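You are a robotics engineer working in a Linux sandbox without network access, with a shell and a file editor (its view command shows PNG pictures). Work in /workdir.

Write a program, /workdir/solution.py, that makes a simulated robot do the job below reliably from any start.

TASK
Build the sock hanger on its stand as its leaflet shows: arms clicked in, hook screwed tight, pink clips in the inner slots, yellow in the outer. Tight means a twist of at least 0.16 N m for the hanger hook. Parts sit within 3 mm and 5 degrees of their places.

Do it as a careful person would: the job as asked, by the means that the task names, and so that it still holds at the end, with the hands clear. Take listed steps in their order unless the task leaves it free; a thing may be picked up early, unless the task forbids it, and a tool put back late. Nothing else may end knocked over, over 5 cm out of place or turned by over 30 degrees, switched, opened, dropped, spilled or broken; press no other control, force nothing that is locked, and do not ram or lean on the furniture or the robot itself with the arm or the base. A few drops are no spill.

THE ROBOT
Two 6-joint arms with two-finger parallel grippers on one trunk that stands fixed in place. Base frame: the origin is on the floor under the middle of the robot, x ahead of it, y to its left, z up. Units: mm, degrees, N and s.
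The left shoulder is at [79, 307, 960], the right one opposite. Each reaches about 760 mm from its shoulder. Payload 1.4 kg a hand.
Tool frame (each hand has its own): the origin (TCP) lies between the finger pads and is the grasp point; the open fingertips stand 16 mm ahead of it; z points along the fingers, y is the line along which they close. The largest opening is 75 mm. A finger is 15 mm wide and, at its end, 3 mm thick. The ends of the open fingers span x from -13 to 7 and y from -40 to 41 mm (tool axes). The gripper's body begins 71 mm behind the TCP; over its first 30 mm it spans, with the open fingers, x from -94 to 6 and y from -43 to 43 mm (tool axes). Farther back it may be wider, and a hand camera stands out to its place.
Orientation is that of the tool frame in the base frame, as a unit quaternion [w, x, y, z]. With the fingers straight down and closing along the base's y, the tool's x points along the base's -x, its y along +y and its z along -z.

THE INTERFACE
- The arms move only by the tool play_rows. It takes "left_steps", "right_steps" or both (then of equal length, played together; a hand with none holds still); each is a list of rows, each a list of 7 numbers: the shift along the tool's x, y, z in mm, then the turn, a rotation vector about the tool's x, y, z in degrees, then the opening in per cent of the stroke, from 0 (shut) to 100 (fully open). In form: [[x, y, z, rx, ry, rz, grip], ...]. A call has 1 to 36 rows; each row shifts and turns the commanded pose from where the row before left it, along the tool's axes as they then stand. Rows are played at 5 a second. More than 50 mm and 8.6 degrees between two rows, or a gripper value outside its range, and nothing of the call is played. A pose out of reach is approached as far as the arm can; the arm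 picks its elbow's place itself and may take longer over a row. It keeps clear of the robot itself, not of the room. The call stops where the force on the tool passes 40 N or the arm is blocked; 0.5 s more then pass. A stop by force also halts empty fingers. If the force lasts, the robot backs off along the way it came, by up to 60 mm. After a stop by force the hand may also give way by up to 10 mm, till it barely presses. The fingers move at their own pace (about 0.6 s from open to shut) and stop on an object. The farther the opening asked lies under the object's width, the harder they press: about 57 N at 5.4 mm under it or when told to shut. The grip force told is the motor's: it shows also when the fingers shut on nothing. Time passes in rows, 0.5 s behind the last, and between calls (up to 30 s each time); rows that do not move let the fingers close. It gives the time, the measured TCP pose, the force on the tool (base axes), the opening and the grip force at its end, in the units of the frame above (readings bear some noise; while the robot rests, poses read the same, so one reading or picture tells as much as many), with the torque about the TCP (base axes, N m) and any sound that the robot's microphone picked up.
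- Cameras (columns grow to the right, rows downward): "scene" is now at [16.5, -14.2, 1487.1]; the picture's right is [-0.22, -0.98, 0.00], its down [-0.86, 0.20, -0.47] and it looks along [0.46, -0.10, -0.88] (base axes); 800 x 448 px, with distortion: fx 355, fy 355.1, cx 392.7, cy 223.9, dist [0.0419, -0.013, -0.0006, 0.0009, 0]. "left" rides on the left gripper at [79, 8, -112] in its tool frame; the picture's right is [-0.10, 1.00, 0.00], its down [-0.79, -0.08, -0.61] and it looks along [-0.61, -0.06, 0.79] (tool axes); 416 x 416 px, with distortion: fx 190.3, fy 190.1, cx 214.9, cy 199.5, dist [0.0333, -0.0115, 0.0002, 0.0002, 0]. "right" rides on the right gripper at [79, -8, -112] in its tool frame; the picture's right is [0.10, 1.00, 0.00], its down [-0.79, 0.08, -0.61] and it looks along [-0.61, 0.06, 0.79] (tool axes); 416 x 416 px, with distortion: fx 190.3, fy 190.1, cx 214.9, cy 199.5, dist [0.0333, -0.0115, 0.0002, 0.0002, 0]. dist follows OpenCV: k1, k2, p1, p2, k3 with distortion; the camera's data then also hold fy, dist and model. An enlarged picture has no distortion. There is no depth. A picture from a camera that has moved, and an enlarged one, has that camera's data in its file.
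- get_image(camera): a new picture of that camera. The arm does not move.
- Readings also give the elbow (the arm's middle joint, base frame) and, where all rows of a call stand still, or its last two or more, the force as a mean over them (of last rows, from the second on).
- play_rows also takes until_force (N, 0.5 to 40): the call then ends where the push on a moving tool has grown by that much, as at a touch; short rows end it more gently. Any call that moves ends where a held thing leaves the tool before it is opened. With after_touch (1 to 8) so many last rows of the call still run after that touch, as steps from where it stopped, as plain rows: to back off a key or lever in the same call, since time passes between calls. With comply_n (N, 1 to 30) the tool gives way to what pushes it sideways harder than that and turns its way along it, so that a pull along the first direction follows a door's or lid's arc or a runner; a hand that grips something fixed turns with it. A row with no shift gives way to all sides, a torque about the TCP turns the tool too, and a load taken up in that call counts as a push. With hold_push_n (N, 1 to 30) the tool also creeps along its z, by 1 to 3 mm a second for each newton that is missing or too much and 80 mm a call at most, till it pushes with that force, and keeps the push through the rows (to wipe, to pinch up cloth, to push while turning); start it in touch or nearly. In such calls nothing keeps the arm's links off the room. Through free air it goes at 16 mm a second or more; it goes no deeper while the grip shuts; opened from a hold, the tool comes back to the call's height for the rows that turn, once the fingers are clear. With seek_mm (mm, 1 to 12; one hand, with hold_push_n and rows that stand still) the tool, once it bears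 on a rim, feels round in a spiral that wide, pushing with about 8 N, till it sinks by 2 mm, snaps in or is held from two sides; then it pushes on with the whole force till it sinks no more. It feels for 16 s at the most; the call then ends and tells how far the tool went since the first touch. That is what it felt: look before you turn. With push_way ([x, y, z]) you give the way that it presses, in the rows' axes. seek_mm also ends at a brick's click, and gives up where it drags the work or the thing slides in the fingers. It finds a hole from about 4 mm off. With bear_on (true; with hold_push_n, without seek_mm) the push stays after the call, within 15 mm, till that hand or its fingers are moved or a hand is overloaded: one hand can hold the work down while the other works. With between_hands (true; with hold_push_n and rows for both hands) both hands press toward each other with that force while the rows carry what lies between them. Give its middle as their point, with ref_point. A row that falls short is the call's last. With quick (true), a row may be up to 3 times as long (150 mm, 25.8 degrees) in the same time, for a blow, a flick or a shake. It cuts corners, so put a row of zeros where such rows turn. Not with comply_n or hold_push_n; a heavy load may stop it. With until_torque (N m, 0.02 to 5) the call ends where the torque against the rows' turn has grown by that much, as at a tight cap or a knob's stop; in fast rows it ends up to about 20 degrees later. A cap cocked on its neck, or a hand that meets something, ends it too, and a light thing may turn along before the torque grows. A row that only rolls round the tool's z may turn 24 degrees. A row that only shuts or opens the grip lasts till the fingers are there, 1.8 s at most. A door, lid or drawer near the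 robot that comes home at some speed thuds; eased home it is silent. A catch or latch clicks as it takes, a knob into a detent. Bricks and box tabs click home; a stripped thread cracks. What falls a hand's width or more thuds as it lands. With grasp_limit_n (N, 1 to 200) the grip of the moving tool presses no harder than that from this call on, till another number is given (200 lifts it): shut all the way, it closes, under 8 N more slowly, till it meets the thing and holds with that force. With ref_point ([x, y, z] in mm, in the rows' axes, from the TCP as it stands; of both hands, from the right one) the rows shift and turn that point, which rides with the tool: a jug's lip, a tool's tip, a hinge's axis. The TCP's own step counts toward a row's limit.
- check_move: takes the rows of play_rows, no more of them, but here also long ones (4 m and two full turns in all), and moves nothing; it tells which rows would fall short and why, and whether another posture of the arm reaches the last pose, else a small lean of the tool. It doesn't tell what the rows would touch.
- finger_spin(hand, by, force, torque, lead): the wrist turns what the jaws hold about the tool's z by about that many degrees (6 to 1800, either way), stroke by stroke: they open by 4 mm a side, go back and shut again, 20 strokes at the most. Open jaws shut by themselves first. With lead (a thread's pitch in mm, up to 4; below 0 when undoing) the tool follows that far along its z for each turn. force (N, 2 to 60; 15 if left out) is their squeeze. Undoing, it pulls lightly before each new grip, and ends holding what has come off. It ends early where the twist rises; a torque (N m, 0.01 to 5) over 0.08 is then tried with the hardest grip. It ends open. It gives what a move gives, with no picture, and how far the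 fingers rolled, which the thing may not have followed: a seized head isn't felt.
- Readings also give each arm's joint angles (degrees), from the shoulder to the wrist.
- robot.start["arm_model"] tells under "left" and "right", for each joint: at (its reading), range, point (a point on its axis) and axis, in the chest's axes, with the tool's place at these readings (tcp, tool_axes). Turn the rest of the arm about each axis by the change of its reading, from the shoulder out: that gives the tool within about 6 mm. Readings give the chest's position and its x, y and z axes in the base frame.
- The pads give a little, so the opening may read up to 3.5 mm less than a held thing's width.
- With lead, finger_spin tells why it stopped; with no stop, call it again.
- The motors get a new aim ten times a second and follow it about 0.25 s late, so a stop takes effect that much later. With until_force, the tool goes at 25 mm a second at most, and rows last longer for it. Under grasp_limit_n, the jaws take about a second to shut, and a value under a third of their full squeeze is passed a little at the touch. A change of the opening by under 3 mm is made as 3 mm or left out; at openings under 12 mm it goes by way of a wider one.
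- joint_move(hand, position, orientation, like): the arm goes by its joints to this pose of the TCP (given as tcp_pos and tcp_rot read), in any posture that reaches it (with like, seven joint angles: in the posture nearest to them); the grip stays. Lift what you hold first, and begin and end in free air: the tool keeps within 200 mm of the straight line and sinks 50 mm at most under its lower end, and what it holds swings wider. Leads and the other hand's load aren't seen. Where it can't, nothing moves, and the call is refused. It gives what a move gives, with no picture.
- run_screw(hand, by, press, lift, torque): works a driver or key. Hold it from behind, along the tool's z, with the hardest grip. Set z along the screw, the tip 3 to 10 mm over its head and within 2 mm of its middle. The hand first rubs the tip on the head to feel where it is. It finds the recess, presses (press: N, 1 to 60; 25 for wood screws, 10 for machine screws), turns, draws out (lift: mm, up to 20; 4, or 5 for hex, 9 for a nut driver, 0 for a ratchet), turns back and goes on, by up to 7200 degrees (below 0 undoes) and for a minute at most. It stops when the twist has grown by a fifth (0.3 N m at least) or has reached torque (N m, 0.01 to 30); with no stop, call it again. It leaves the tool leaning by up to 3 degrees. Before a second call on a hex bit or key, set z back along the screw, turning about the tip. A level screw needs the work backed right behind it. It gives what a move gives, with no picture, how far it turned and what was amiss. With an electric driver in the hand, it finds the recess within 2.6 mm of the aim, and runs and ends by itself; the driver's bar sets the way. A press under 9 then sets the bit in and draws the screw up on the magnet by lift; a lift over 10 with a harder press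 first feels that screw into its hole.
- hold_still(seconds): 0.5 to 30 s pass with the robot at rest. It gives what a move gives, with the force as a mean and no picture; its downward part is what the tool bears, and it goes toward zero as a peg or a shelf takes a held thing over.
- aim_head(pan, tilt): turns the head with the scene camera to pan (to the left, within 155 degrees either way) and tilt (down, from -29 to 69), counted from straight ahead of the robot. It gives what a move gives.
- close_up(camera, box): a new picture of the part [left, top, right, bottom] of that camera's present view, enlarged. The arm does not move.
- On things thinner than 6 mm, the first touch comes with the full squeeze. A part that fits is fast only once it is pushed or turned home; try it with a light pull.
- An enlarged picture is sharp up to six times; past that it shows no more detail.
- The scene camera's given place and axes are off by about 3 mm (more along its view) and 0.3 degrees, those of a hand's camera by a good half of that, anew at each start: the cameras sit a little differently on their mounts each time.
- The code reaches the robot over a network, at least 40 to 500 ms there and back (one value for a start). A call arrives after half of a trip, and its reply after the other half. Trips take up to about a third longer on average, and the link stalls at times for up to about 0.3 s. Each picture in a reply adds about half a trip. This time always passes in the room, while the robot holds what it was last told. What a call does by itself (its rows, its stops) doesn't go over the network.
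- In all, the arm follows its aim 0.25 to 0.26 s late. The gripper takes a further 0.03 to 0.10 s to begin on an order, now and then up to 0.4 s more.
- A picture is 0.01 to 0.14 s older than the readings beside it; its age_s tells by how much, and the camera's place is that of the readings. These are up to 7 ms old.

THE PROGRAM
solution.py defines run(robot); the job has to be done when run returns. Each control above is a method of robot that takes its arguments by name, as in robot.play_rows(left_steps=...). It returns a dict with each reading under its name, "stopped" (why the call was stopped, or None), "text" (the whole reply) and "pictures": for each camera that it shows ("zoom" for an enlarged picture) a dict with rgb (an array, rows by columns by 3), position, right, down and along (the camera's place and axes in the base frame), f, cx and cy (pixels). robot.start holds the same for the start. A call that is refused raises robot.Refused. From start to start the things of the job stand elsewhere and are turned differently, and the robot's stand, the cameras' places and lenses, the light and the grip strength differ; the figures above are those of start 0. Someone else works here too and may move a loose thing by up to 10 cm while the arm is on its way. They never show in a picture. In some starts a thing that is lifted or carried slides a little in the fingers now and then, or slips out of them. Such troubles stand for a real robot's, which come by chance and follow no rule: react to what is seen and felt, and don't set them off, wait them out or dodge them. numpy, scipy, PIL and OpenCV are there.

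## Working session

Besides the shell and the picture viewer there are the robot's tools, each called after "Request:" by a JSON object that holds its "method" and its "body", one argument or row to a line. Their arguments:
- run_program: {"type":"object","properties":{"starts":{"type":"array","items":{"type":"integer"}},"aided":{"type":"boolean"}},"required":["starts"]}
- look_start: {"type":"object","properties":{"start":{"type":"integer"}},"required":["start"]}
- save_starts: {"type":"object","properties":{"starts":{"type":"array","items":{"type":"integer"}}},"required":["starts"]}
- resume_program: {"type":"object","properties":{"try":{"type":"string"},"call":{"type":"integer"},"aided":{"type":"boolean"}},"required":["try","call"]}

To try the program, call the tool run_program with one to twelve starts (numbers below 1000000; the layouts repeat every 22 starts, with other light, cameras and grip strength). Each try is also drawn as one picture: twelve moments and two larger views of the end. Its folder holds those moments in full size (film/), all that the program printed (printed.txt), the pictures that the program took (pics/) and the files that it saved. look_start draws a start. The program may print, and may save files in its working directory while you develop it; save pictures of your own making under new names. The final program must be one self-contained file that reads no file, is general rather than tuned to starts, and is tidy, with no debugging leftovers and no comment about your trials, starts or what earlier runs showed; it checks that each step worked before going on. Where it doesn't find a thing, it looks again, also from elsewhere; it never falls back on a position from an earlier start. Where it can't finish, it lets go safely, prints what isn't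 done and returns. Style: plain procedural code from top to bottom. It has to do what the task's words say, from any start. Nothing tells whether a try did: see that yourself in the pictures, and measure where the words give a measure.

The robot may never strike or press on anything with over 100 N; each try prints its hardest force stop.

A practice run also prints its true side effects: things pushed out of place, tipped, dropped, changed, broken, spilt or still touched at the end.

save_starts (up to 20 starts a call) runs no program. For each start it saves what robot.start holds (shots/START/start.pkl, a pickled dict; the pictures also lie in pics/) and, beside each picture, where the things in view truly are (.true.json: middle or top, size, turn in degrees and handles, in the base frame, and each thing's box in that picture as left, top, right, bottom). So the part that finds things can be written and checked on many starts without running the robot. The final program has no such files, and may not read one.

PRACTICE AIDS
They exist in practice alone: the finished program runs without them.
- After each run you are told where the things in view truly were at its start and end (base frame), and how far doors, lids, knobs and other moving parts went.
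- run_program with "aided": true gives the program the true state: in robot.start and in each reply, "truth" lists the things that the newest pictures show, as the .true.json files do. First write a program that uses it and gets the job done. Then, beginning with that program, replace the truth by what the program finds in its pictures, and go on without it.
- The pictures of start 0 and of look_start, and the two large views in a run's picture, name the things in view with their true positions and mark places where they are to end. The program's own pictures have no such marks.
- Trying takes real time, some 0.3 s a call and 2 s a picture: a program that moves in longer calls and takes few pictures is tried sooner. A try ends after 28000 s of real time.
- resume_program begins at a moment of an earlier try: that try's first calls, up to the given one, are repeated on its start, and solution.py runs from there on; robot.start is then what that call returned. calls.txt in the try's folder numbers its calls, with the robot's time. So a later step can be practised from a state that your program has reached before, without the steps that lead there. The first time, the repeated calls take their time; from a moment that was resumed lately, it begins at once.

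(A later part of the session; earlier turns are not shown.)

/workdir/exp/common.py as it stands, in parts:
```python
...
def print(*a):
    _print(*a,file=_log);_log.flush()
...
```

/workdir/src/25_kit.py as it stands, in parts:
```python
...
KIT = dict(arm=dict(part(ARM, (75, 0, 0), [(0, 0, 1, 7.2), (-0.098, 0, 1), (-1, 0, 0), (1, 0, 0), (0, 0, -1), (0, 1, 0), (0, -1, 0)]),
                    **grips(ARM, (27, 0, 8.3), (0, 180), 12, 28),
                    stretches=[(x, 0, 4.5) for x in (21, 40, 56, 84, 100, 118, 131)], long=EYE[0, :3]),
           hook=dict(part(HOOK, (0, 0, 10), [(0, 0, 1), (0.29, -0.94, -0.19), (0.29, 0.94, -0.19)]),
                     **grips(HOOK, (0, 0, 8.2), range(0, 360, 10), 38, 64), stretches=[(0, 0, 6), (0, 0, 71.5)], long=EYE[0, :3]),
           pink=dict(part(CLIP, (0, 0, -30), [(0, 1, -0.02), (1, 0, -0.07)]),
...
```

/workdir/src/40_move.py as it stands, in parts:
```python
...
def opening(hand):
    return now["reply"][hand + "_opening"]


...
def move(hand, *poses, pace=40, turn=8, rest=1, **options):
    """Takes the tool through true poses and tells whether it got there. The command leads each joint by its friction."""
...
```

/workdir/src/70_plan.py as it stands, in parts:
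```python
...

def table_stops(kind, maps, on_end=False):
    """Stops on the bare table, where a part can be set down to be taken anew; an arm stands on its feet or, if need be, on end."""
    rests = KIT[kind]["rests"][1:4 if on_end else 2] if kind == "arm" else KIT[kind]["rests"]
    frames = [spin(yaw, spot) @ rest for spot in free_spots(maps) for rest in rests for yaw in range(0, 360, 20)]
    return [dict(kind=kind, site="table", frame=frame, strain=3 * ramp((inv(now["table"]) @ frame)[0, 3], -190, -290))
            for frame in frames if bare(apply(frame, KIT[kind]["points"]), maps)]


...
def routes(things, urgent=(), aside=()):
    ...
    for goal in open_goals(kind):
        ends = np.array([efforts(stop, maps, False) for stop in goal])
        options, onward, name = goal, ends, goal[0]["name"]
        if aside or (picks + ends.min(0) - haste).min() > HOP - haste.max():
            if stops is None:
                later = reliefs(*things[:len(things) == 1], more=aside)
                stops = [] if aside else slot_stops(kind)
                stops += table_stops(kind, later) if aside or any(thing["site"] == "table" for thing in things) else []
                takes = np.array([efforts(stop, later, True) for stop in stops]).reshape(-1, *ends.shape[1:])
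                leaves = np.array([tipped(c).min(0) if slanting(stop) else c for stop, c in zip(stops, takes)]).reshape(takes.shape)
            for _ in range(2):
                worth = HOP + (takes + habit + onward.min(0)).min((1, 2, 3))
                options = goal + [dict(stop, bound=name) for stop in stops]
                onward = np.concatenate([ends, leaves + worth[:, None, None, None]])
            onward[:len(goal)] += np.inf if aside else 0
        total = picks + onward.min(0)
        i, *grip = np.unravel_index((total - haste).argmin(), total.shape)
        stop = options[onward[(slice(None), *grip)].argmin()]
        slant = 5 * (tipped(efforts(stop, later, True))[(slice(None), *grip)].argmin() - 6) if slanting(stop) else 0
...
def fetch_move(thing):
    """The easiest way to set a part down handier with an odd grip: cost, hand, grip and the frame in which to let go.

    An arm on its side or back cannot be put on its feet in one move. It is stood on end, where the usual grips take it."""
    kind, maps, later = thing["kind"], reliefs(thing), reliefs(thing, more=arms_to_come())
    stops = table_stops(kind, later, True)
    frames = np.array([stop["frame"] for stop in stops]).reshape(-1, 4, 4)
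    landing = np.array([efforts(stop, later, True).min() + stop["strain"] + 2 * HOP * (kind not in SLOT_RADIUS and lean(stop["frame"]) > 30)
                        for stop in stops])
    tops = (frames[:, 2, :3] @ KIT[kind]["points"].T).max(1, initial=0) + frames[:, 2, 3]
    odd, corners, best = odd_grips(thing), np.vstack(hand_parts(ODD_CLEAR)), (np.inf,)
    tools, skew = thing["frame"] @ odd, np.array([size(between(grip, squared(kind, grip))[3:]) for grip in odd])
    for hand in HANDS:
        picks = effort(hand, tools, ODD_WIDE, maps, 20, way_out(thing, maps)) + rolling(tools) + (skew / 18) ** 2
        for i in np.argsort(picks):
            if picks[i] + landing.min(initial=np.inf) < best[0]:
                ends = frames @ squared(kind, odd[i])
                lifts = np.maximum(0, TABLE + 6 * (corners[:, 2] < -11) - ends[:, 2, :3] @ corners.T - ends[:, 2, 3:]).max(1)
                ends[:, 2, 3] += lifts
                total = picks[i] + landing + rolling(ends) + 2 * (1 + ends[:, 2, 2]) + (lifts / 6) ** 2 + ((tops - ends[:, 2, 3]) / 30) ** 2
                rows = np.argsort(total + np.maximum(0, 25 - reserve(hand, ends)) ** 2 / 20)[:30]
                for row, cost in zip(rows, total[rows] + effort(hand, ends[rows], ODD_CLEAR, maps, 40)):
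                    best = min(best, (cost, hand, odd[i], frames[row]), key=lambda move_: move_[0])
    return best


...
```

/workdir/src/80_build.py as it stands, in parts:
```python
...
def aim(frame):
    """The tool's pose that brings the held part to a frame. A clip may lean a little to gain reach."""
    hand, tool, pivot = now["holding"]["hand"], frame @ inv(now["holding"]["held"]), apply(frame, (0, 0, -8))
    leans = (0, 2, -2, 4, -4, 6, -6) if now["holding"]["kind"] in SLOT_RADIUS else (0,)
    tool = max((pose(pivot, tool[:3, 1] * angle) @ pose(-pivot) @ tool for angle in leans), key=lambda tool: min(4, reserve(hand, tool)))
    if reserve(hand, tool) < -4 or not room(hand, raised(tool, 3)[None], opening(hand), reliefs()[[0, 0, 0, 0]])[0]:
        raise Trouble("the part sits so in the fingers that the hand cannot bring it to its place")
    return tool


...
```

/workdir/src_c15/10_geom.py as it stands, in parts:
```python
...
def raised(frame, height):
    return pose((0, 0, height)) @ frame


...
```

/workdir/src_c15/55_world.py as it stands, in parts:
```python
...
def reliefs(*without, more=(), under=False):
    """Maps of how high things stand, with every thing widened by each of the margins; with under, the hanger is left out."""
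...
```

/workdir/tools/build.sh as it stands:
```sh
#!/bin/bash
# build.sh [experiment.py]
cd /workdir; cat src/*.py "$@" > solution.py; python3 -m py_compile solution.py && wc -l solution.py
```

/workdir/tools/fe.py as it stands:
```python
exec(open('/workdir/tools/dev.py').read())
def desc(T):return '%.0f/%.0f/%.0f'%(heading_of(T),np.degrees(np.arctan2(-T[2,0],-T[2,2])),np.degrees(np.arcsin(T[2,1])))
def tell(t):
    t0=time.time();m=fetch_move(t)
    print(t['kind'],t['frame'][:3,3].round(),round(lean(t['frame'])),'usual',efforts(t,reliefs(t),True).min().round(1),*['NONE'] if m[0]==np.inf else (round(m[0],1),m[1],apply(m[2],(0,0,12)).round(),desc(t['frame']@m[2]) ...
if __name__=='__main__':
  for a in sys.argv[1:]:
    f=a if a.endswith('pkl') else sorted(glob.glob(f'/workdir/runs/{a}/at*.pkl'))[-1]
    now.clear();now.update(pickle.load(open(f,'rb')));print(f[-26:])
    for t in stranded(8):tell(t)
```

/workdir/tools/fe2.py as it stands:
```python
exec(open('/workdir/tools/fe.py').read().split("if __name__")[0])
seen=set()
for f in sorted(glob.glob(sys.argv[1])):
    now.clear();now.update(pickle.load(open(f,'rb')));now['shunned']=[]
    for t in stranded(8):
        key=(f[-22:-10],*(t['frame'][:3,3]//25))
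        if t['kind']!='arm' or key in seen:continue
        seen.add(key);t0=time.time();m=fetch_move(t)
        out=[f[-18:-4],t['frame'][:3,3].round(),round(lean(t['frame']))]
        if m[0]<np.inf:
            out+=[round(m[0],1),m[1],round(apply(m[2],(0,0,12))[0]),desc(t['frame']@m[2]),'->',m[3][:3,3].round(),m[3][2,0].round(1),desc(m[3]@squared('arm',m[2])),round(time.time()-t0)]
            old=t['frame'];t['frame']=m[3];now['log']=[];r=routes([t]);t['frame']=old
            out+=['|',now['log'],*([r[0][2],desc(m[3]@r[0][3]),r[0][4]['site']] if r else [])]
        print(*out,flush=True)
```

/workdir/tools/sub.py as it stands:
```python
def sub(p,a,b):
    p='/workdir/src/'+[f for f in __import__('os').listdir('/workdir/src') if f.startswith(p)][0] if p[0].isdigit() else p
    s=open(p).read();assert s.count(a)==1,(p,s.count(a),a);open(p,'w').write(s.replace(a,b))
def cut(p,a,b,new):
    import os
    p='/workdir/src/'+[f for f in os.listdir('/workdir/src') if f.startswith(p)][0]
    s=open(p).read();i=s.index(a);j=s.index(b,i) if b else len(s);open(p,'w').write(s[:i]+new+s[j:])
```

View /workdir/runs/052_start42/film.png

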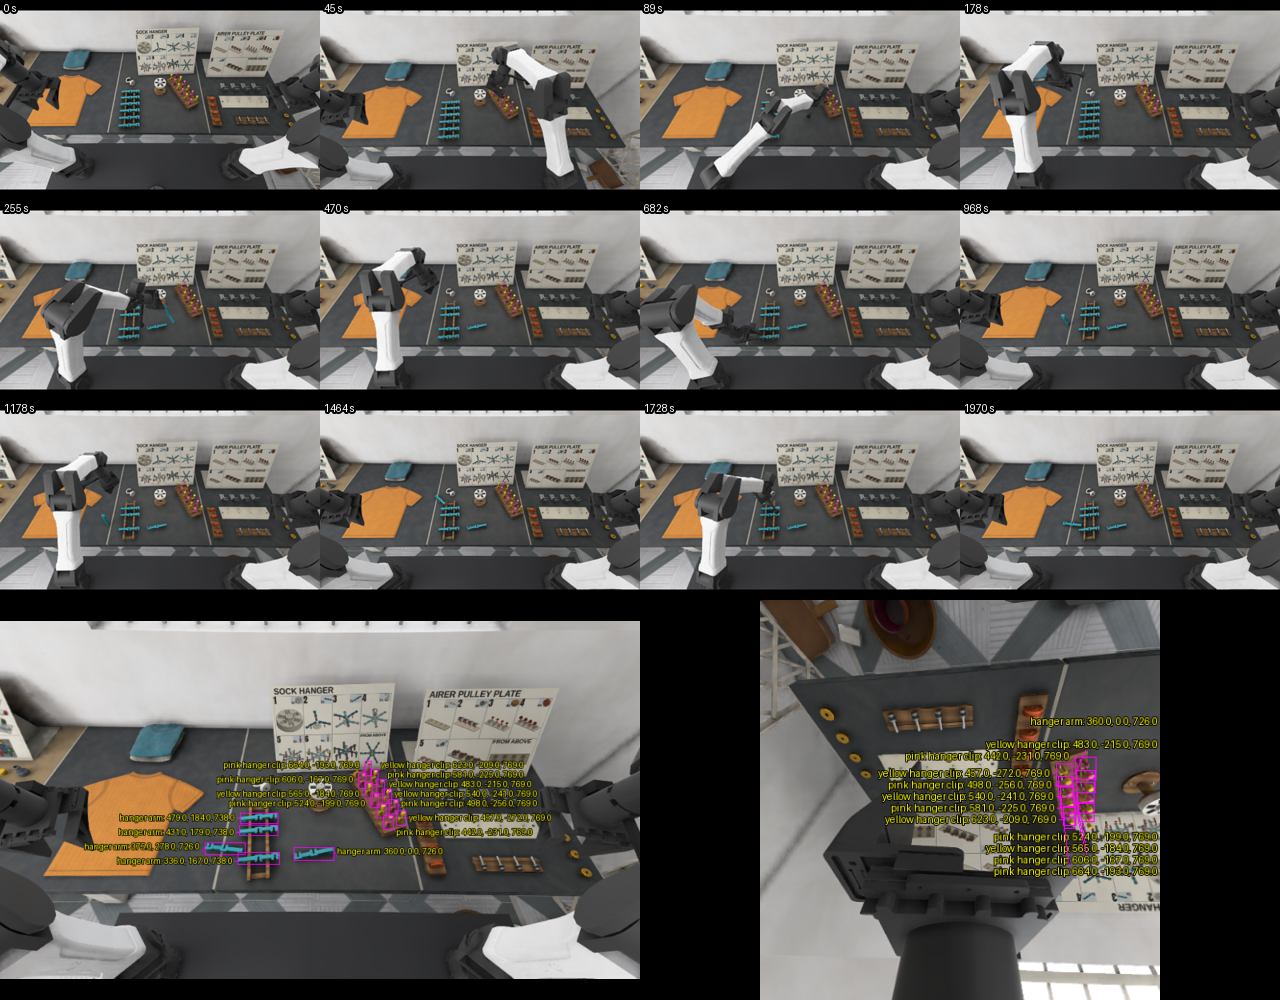

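```bash
cd /workdir; python3 - <<'EOF'
import sys;sys.path.insert(0,'/workdir/tools')
from sub import *
sub('80','raised(tool, 3)[None], opening(hand), reliefs()','raised(tool, 3)[None], max(20, opening(hand)), reliefs()')
sub('70','''def table_stops(kind, maps, on_end=False):
    """Stops on the bare table, where a part can be set down to be taken anew; an arm stands on its feet or, if need be, on end."""
    rests = KIT[kind]["rests"][1:4 if on_end else 2] if''','''def table_stops(kind, maps, anyhow=False):
    """Stops on the bare table, where a part can be set down to be taken anew. As a rule, an arm is put on its feet."""
    rests = KIT[kind]["rests"][1:None if anyhow else 2] if''')
sub('70','''    An arm on its side or back cannot be put on its feet in one move. It is stood on end, where the usual grips take it."""''',
'''    An arm on its side or back is stood on end, where the usual grips take it. If all else fails, a part is just laid nearer."""''')
sub('70','''                        for stop in stops])
''','''                        for stop in stops])
    landing = np.minimum(landing, 32 + abs(frames[:, 0, :3] @ KIT[kind]["middle"] + frames[:, 0, 3] - 380) / 20)
''')
EOF
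(python3 tools/fe2.py 'runs/052_start5[46]/at*.pkl' > /tmp/f1.txt &  python3 tools/fe2.py 'runs/052_start6[34]/at*.pkl' > /tmp/f2.txt; wait) ; cat /tmp/f1.txt /tmp/f2.txt; grep -v "   way\|placed\|lying.* 0.0$" runs/052_start62/log.txt | sed -n '/^TOSS/,$p' | cut -c1-200 | sed -n '1,70p' | grep -v "scene hook\|scene block"
```

```text
start54/at0125 [691.  87. 738.] 0 7.3 left 21 75/-0/-30 -> [457. -28. 733.] -0.1 -40/11/-0 3 | [2.1, 0.1, 0.0, 0.0, 1.5, 2.1] right 140/9/0 pocket
start54/at0125 [651. 114. 738.] 1 2.8 left 100 55/24/-15 -> [637. 212. 733.] -0.1 -40/29/-0 3 | [8.8, 0.1, 0.1, 7.0, 8.5, 8.8] left -40/31/0 table
start54/at0282 [717. 259. 730.] 179 34.6 left 100 30/36/0 -> [475.  20. 729.] 0.0 0/35/0 2 | [inf, inf, inf, inf, inf, inf]
start56/at0096 [663.  25. 738.] 1 1.9 right 100 29/24/0 -> [475.  20. 733.] -0.1 0/29/0 3 | [8.1, 0.2, 0.0, 0.0, 0.5, 8.1] left 0/31/0 table
start56/at0226 [ 479. -399.  730.] 179 19.3 right 21 -11/-12/-0 -> [420. 120. 856.] -1.0 100/77/0 2 | [inf, inf, inf, inf, 8.4, 8.4] left 100/-35/0 pocket
start63/at0239 [296. -66. 733.] 6 0.0 right 100 84/12/0 -> [ 435. -160.  733.] -0.1 0/12/-0 3 | [0.0, 10.9] right 0/16/0 table
start63/at0360 [535.  56. 729.] 179
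start64/at0132 [308. -89. 730.] 179 14.8 left 21 -69/48/0 -> [360. -60. 856.] -1.0 60/-42/-0 3 | [13.6, 9.9, 7.5, 7.5, 9.9, 14.6] right 60/60/0 table
start64/at0186 [575. 221. 728.] 180 17.9 left 40 81/36/-0 -> [ 380. -140.  856.] -1.0 60/-54/-0 2 | [13.6, 9.0, 7.5, 7.7, 8.8, 13.6] right 60/60/0 table
TOSS 122.82079812998188 [ 393.2  -122.22  830.93]
   fit 6 find l 0.96 244 [-1.4  -2.07 -0.64 -0.61 -0.23  0.22]
   fit 7 find l 0.9 225 [-0.57  0.71 -0.27 -0.09 -0.36  0.03]
   fit 8 in_hand l 0.95 183 [-0.05  0.05 -0.44 -0.33 -0.04 -0.37]
   held arm 0.95 183 [-0.05  0.05 -0.44 -0.33 -0.04 -0.37]
   play#142 toss  l t 323.8 [ 392.76 -122.51  830.97]  F [-1.2  1.3  2.2] op 49.9  ['heard: thud, thud']
   leaflet 1.0 543 [ 5.09  1.33 -2.57 -0.   -0.   -0.05]
   lying scene arm [301 238] 0.46 0.86 [347. 267. 736.] [0. 0. 1.]
   lying scene arm [385 190] 0.46 0.91 [ 364. -107.  734.] [-0.1  -0.01  0.99]
   lying scene arm [313 179] 0.34 0.88 [490. 253. 736.] [0.   0.01 1.  ]
   lying scene arm [321 145] 0.33 0.88 [537. 249. 737.] [0.   0.01 1.  ]
   lying scene arm [321 145] 0.33 0.88 [584. 244. 737.] [0.   0.01 1.  ]
survey [('arm', [347.0, 267.0, 736.0], 0), ('arm', [364.0, -107.0, 734.0], 6), ('arm', [490.0, 253.0, 736.0], 0), ('arm', [537.0, 249.0, 737.0], 0), ('arm', [584.0, 244.0, 737.0], 0), ('hook', [646.0,
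--- call 224
   leaflet 1.0 543 [ 4.37  0.35 -1.44 -0.   -0.   -0.07]
   lying scene arm [301 238] 0.46 0.86 [347. 267. 736.] [0. 0. 1.]
   lying scene arm [385 190] 0.46 0.91 [ 364. -107.  734.] [-0.1  -0.01  0.99]
   lying scene arm [313 179] 0.34 0.88 [490. 253. 736.] [0.   0.01 1.  ]
   lying scene arm [321 145] 0.33 0.88 [537. 249. 737.] [0.   0.01 1.  ]
   lying scene arm [321 145] 0.33 0.88 [584. 244. 737.] [0.   0.01 1.  ]
survey [('arm', [347.0, 267.0, 736.0], 0), ('arm', [364.0, -107.0, 734.0], 6), ('arm', [490.0, 253.0, 736.0], 0), ('arm', [537.0, 249.0, 737.0], 0), ('arm', [584.0, 244.0, 737.0], 0), ('hook', [646.0,
TOSS 96.67261470296943 [337.74  -5.29 816.56]
   fit 9 find r 0.8 347 [ 2.78  1.82 -2.17  0.7  -0.51  0.3 ]
   fit 10 find r 0.84 240 [ 0.16 -1.06 -0.11 -0.72 -0.02 -0.11]
   fit 11 in_hand r 0.89 91 [-0.12  0.37 -0.45  0.26  0.15 -0.29]
   held arm 0.89 91 [-0.12  0.37 -0.45  0.26  0.15 -0.29]
   leaflet 1.0 543 [ 4.37  0.34 -1.44 -0.   -0.   -0.07]
   lying scene arm [340 219] 0.47 0.8 [284.   1. 733.] [-0.1   0.    0.99]
   lying scene arm [301 238] 0.46 0.86 [347. 267. 736.] [0. 0. 1.]
   lying scene arm [313 179] 0.35 0.88 [490. 253. 736.] [0.   0.01 1.  ]
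   lying scene arm [321 145] 0.33 0.88 [537. 249. 737.] [0.   0.01 1.  ]
   lying scene arm [321 145] 0.33 0.88 [584. 244. 737.] [0.   0.01 1.  ]
survey [('arm', [284.0, 1.0, 733.0], 6), ('arm', [347.0, 267.0, 736.0], 0), ('arm', [490.0, 253.0, 736.0], 0), ('arm', [537.0, 249.0, 737.0], 0), ('arm', [584.0, 244.0, 737.0], 0), ('hook', [647.0, 20
--- call 403
   leaflet 1.0 543 [ 5.08  1.33 -2.57 -0.   -0.   -0.05]
   lying scene arm [340 219] 0.47 0.8 [284.   1. 733.] [-0.1   0.    0.99]
   lying scene arm [301 238] 0.46 0.86 [347. 267. 736.] [0. 0. 1.]
   lying scene arm [313 179] 0.34 0.88 [489. 253. 737.] [0.01 0.01 1.  ]
   lying scene arm [321 145] 0.33 0.88 [537. 249. 737.] [0.   0.01 1.  ]
   lying scene arm [321 145] 0.33 0.87 [584. 244. 737.] [0.   0.01 1.  ]
survey [('arm', [284.0, 1.0, 733.0], 6), ('arm', [347.0, 267.0, 736.0], 0), ('arm', [489.0, 253.0, 737.0], 0), ('arm', [537.0, 249.0, 737.0], 0), ('arm', [584.0, 244.0, 737.0], 0), ('hook', [647.0, 20
   leaflet 1.0 543 [ 4.36  0.35 -1.44 -0.   -0.   -0.07]
```

```bash
cd /workdir; ls runs/052_start62/pano*.jpg | head -12; python3 -c "
import cv2,glob
f=[x for x in sorted(glob.glob('runs/052_start62/pano*.jpg')) if int(x[-8:-4])>142][0];print(f)
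i=cv2.imread(f);cv2.imwrite('/tmp/a.png',cv2.resize(i,None,fx=.55,fy=.55,interpolation=cv2.INTER_AREA))"
```

```text
runs/052_start62/pano0051.jpg
runs/052_start62/pano0068.jpg
runs/052_start62/pano0086.jpg
runs/052_start62/pano0096.jpg
runs/052_start62/pano0128.jpg
runs/052_start62/pano0155.jpg
runs/052_start62/pano0166.jpg
runs/052_start62/pano0178.jpg
runs/052_start62/pano0190.jpg
runs/052_start62/pano0201.jpg
runs/052_start62/pano0213.jpg
runs/052_start62/pano0224.jpg
runs/052_start62/pano0155.jpg
```

View /tmp/a.png

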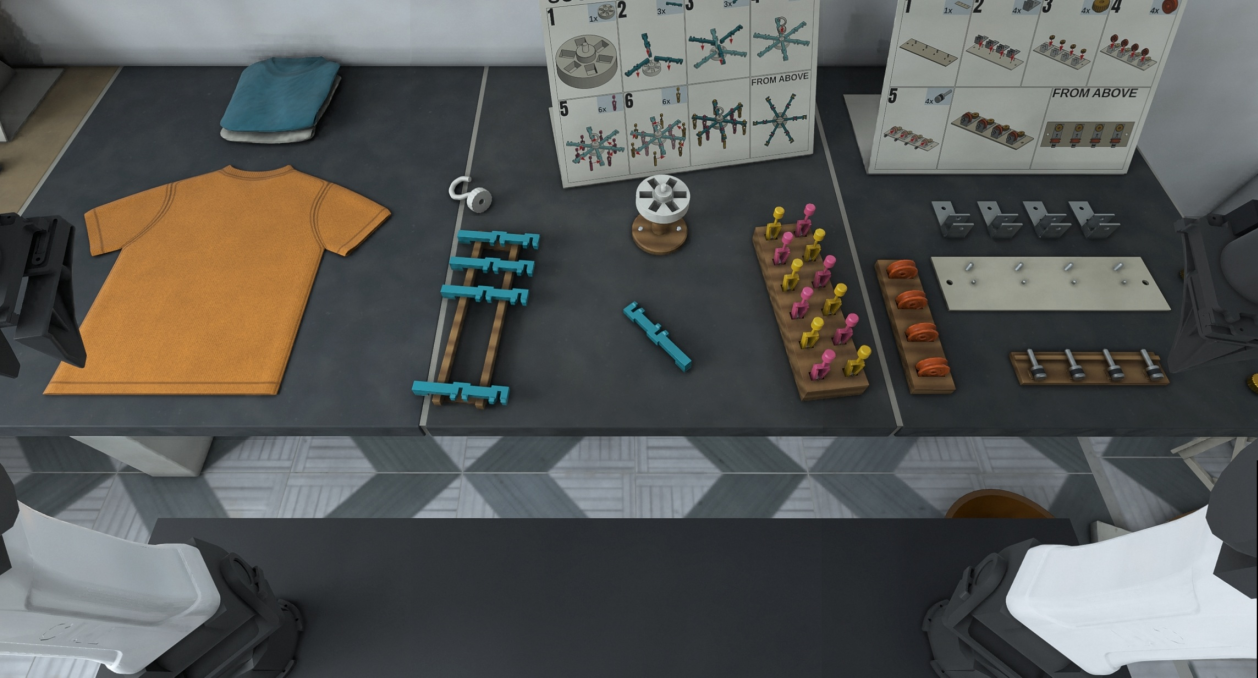

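```bash
cd /workdir; tools/build.sh exp/common.py; cp -r src/* src_c15/
```

```text
2381 solution.py
```

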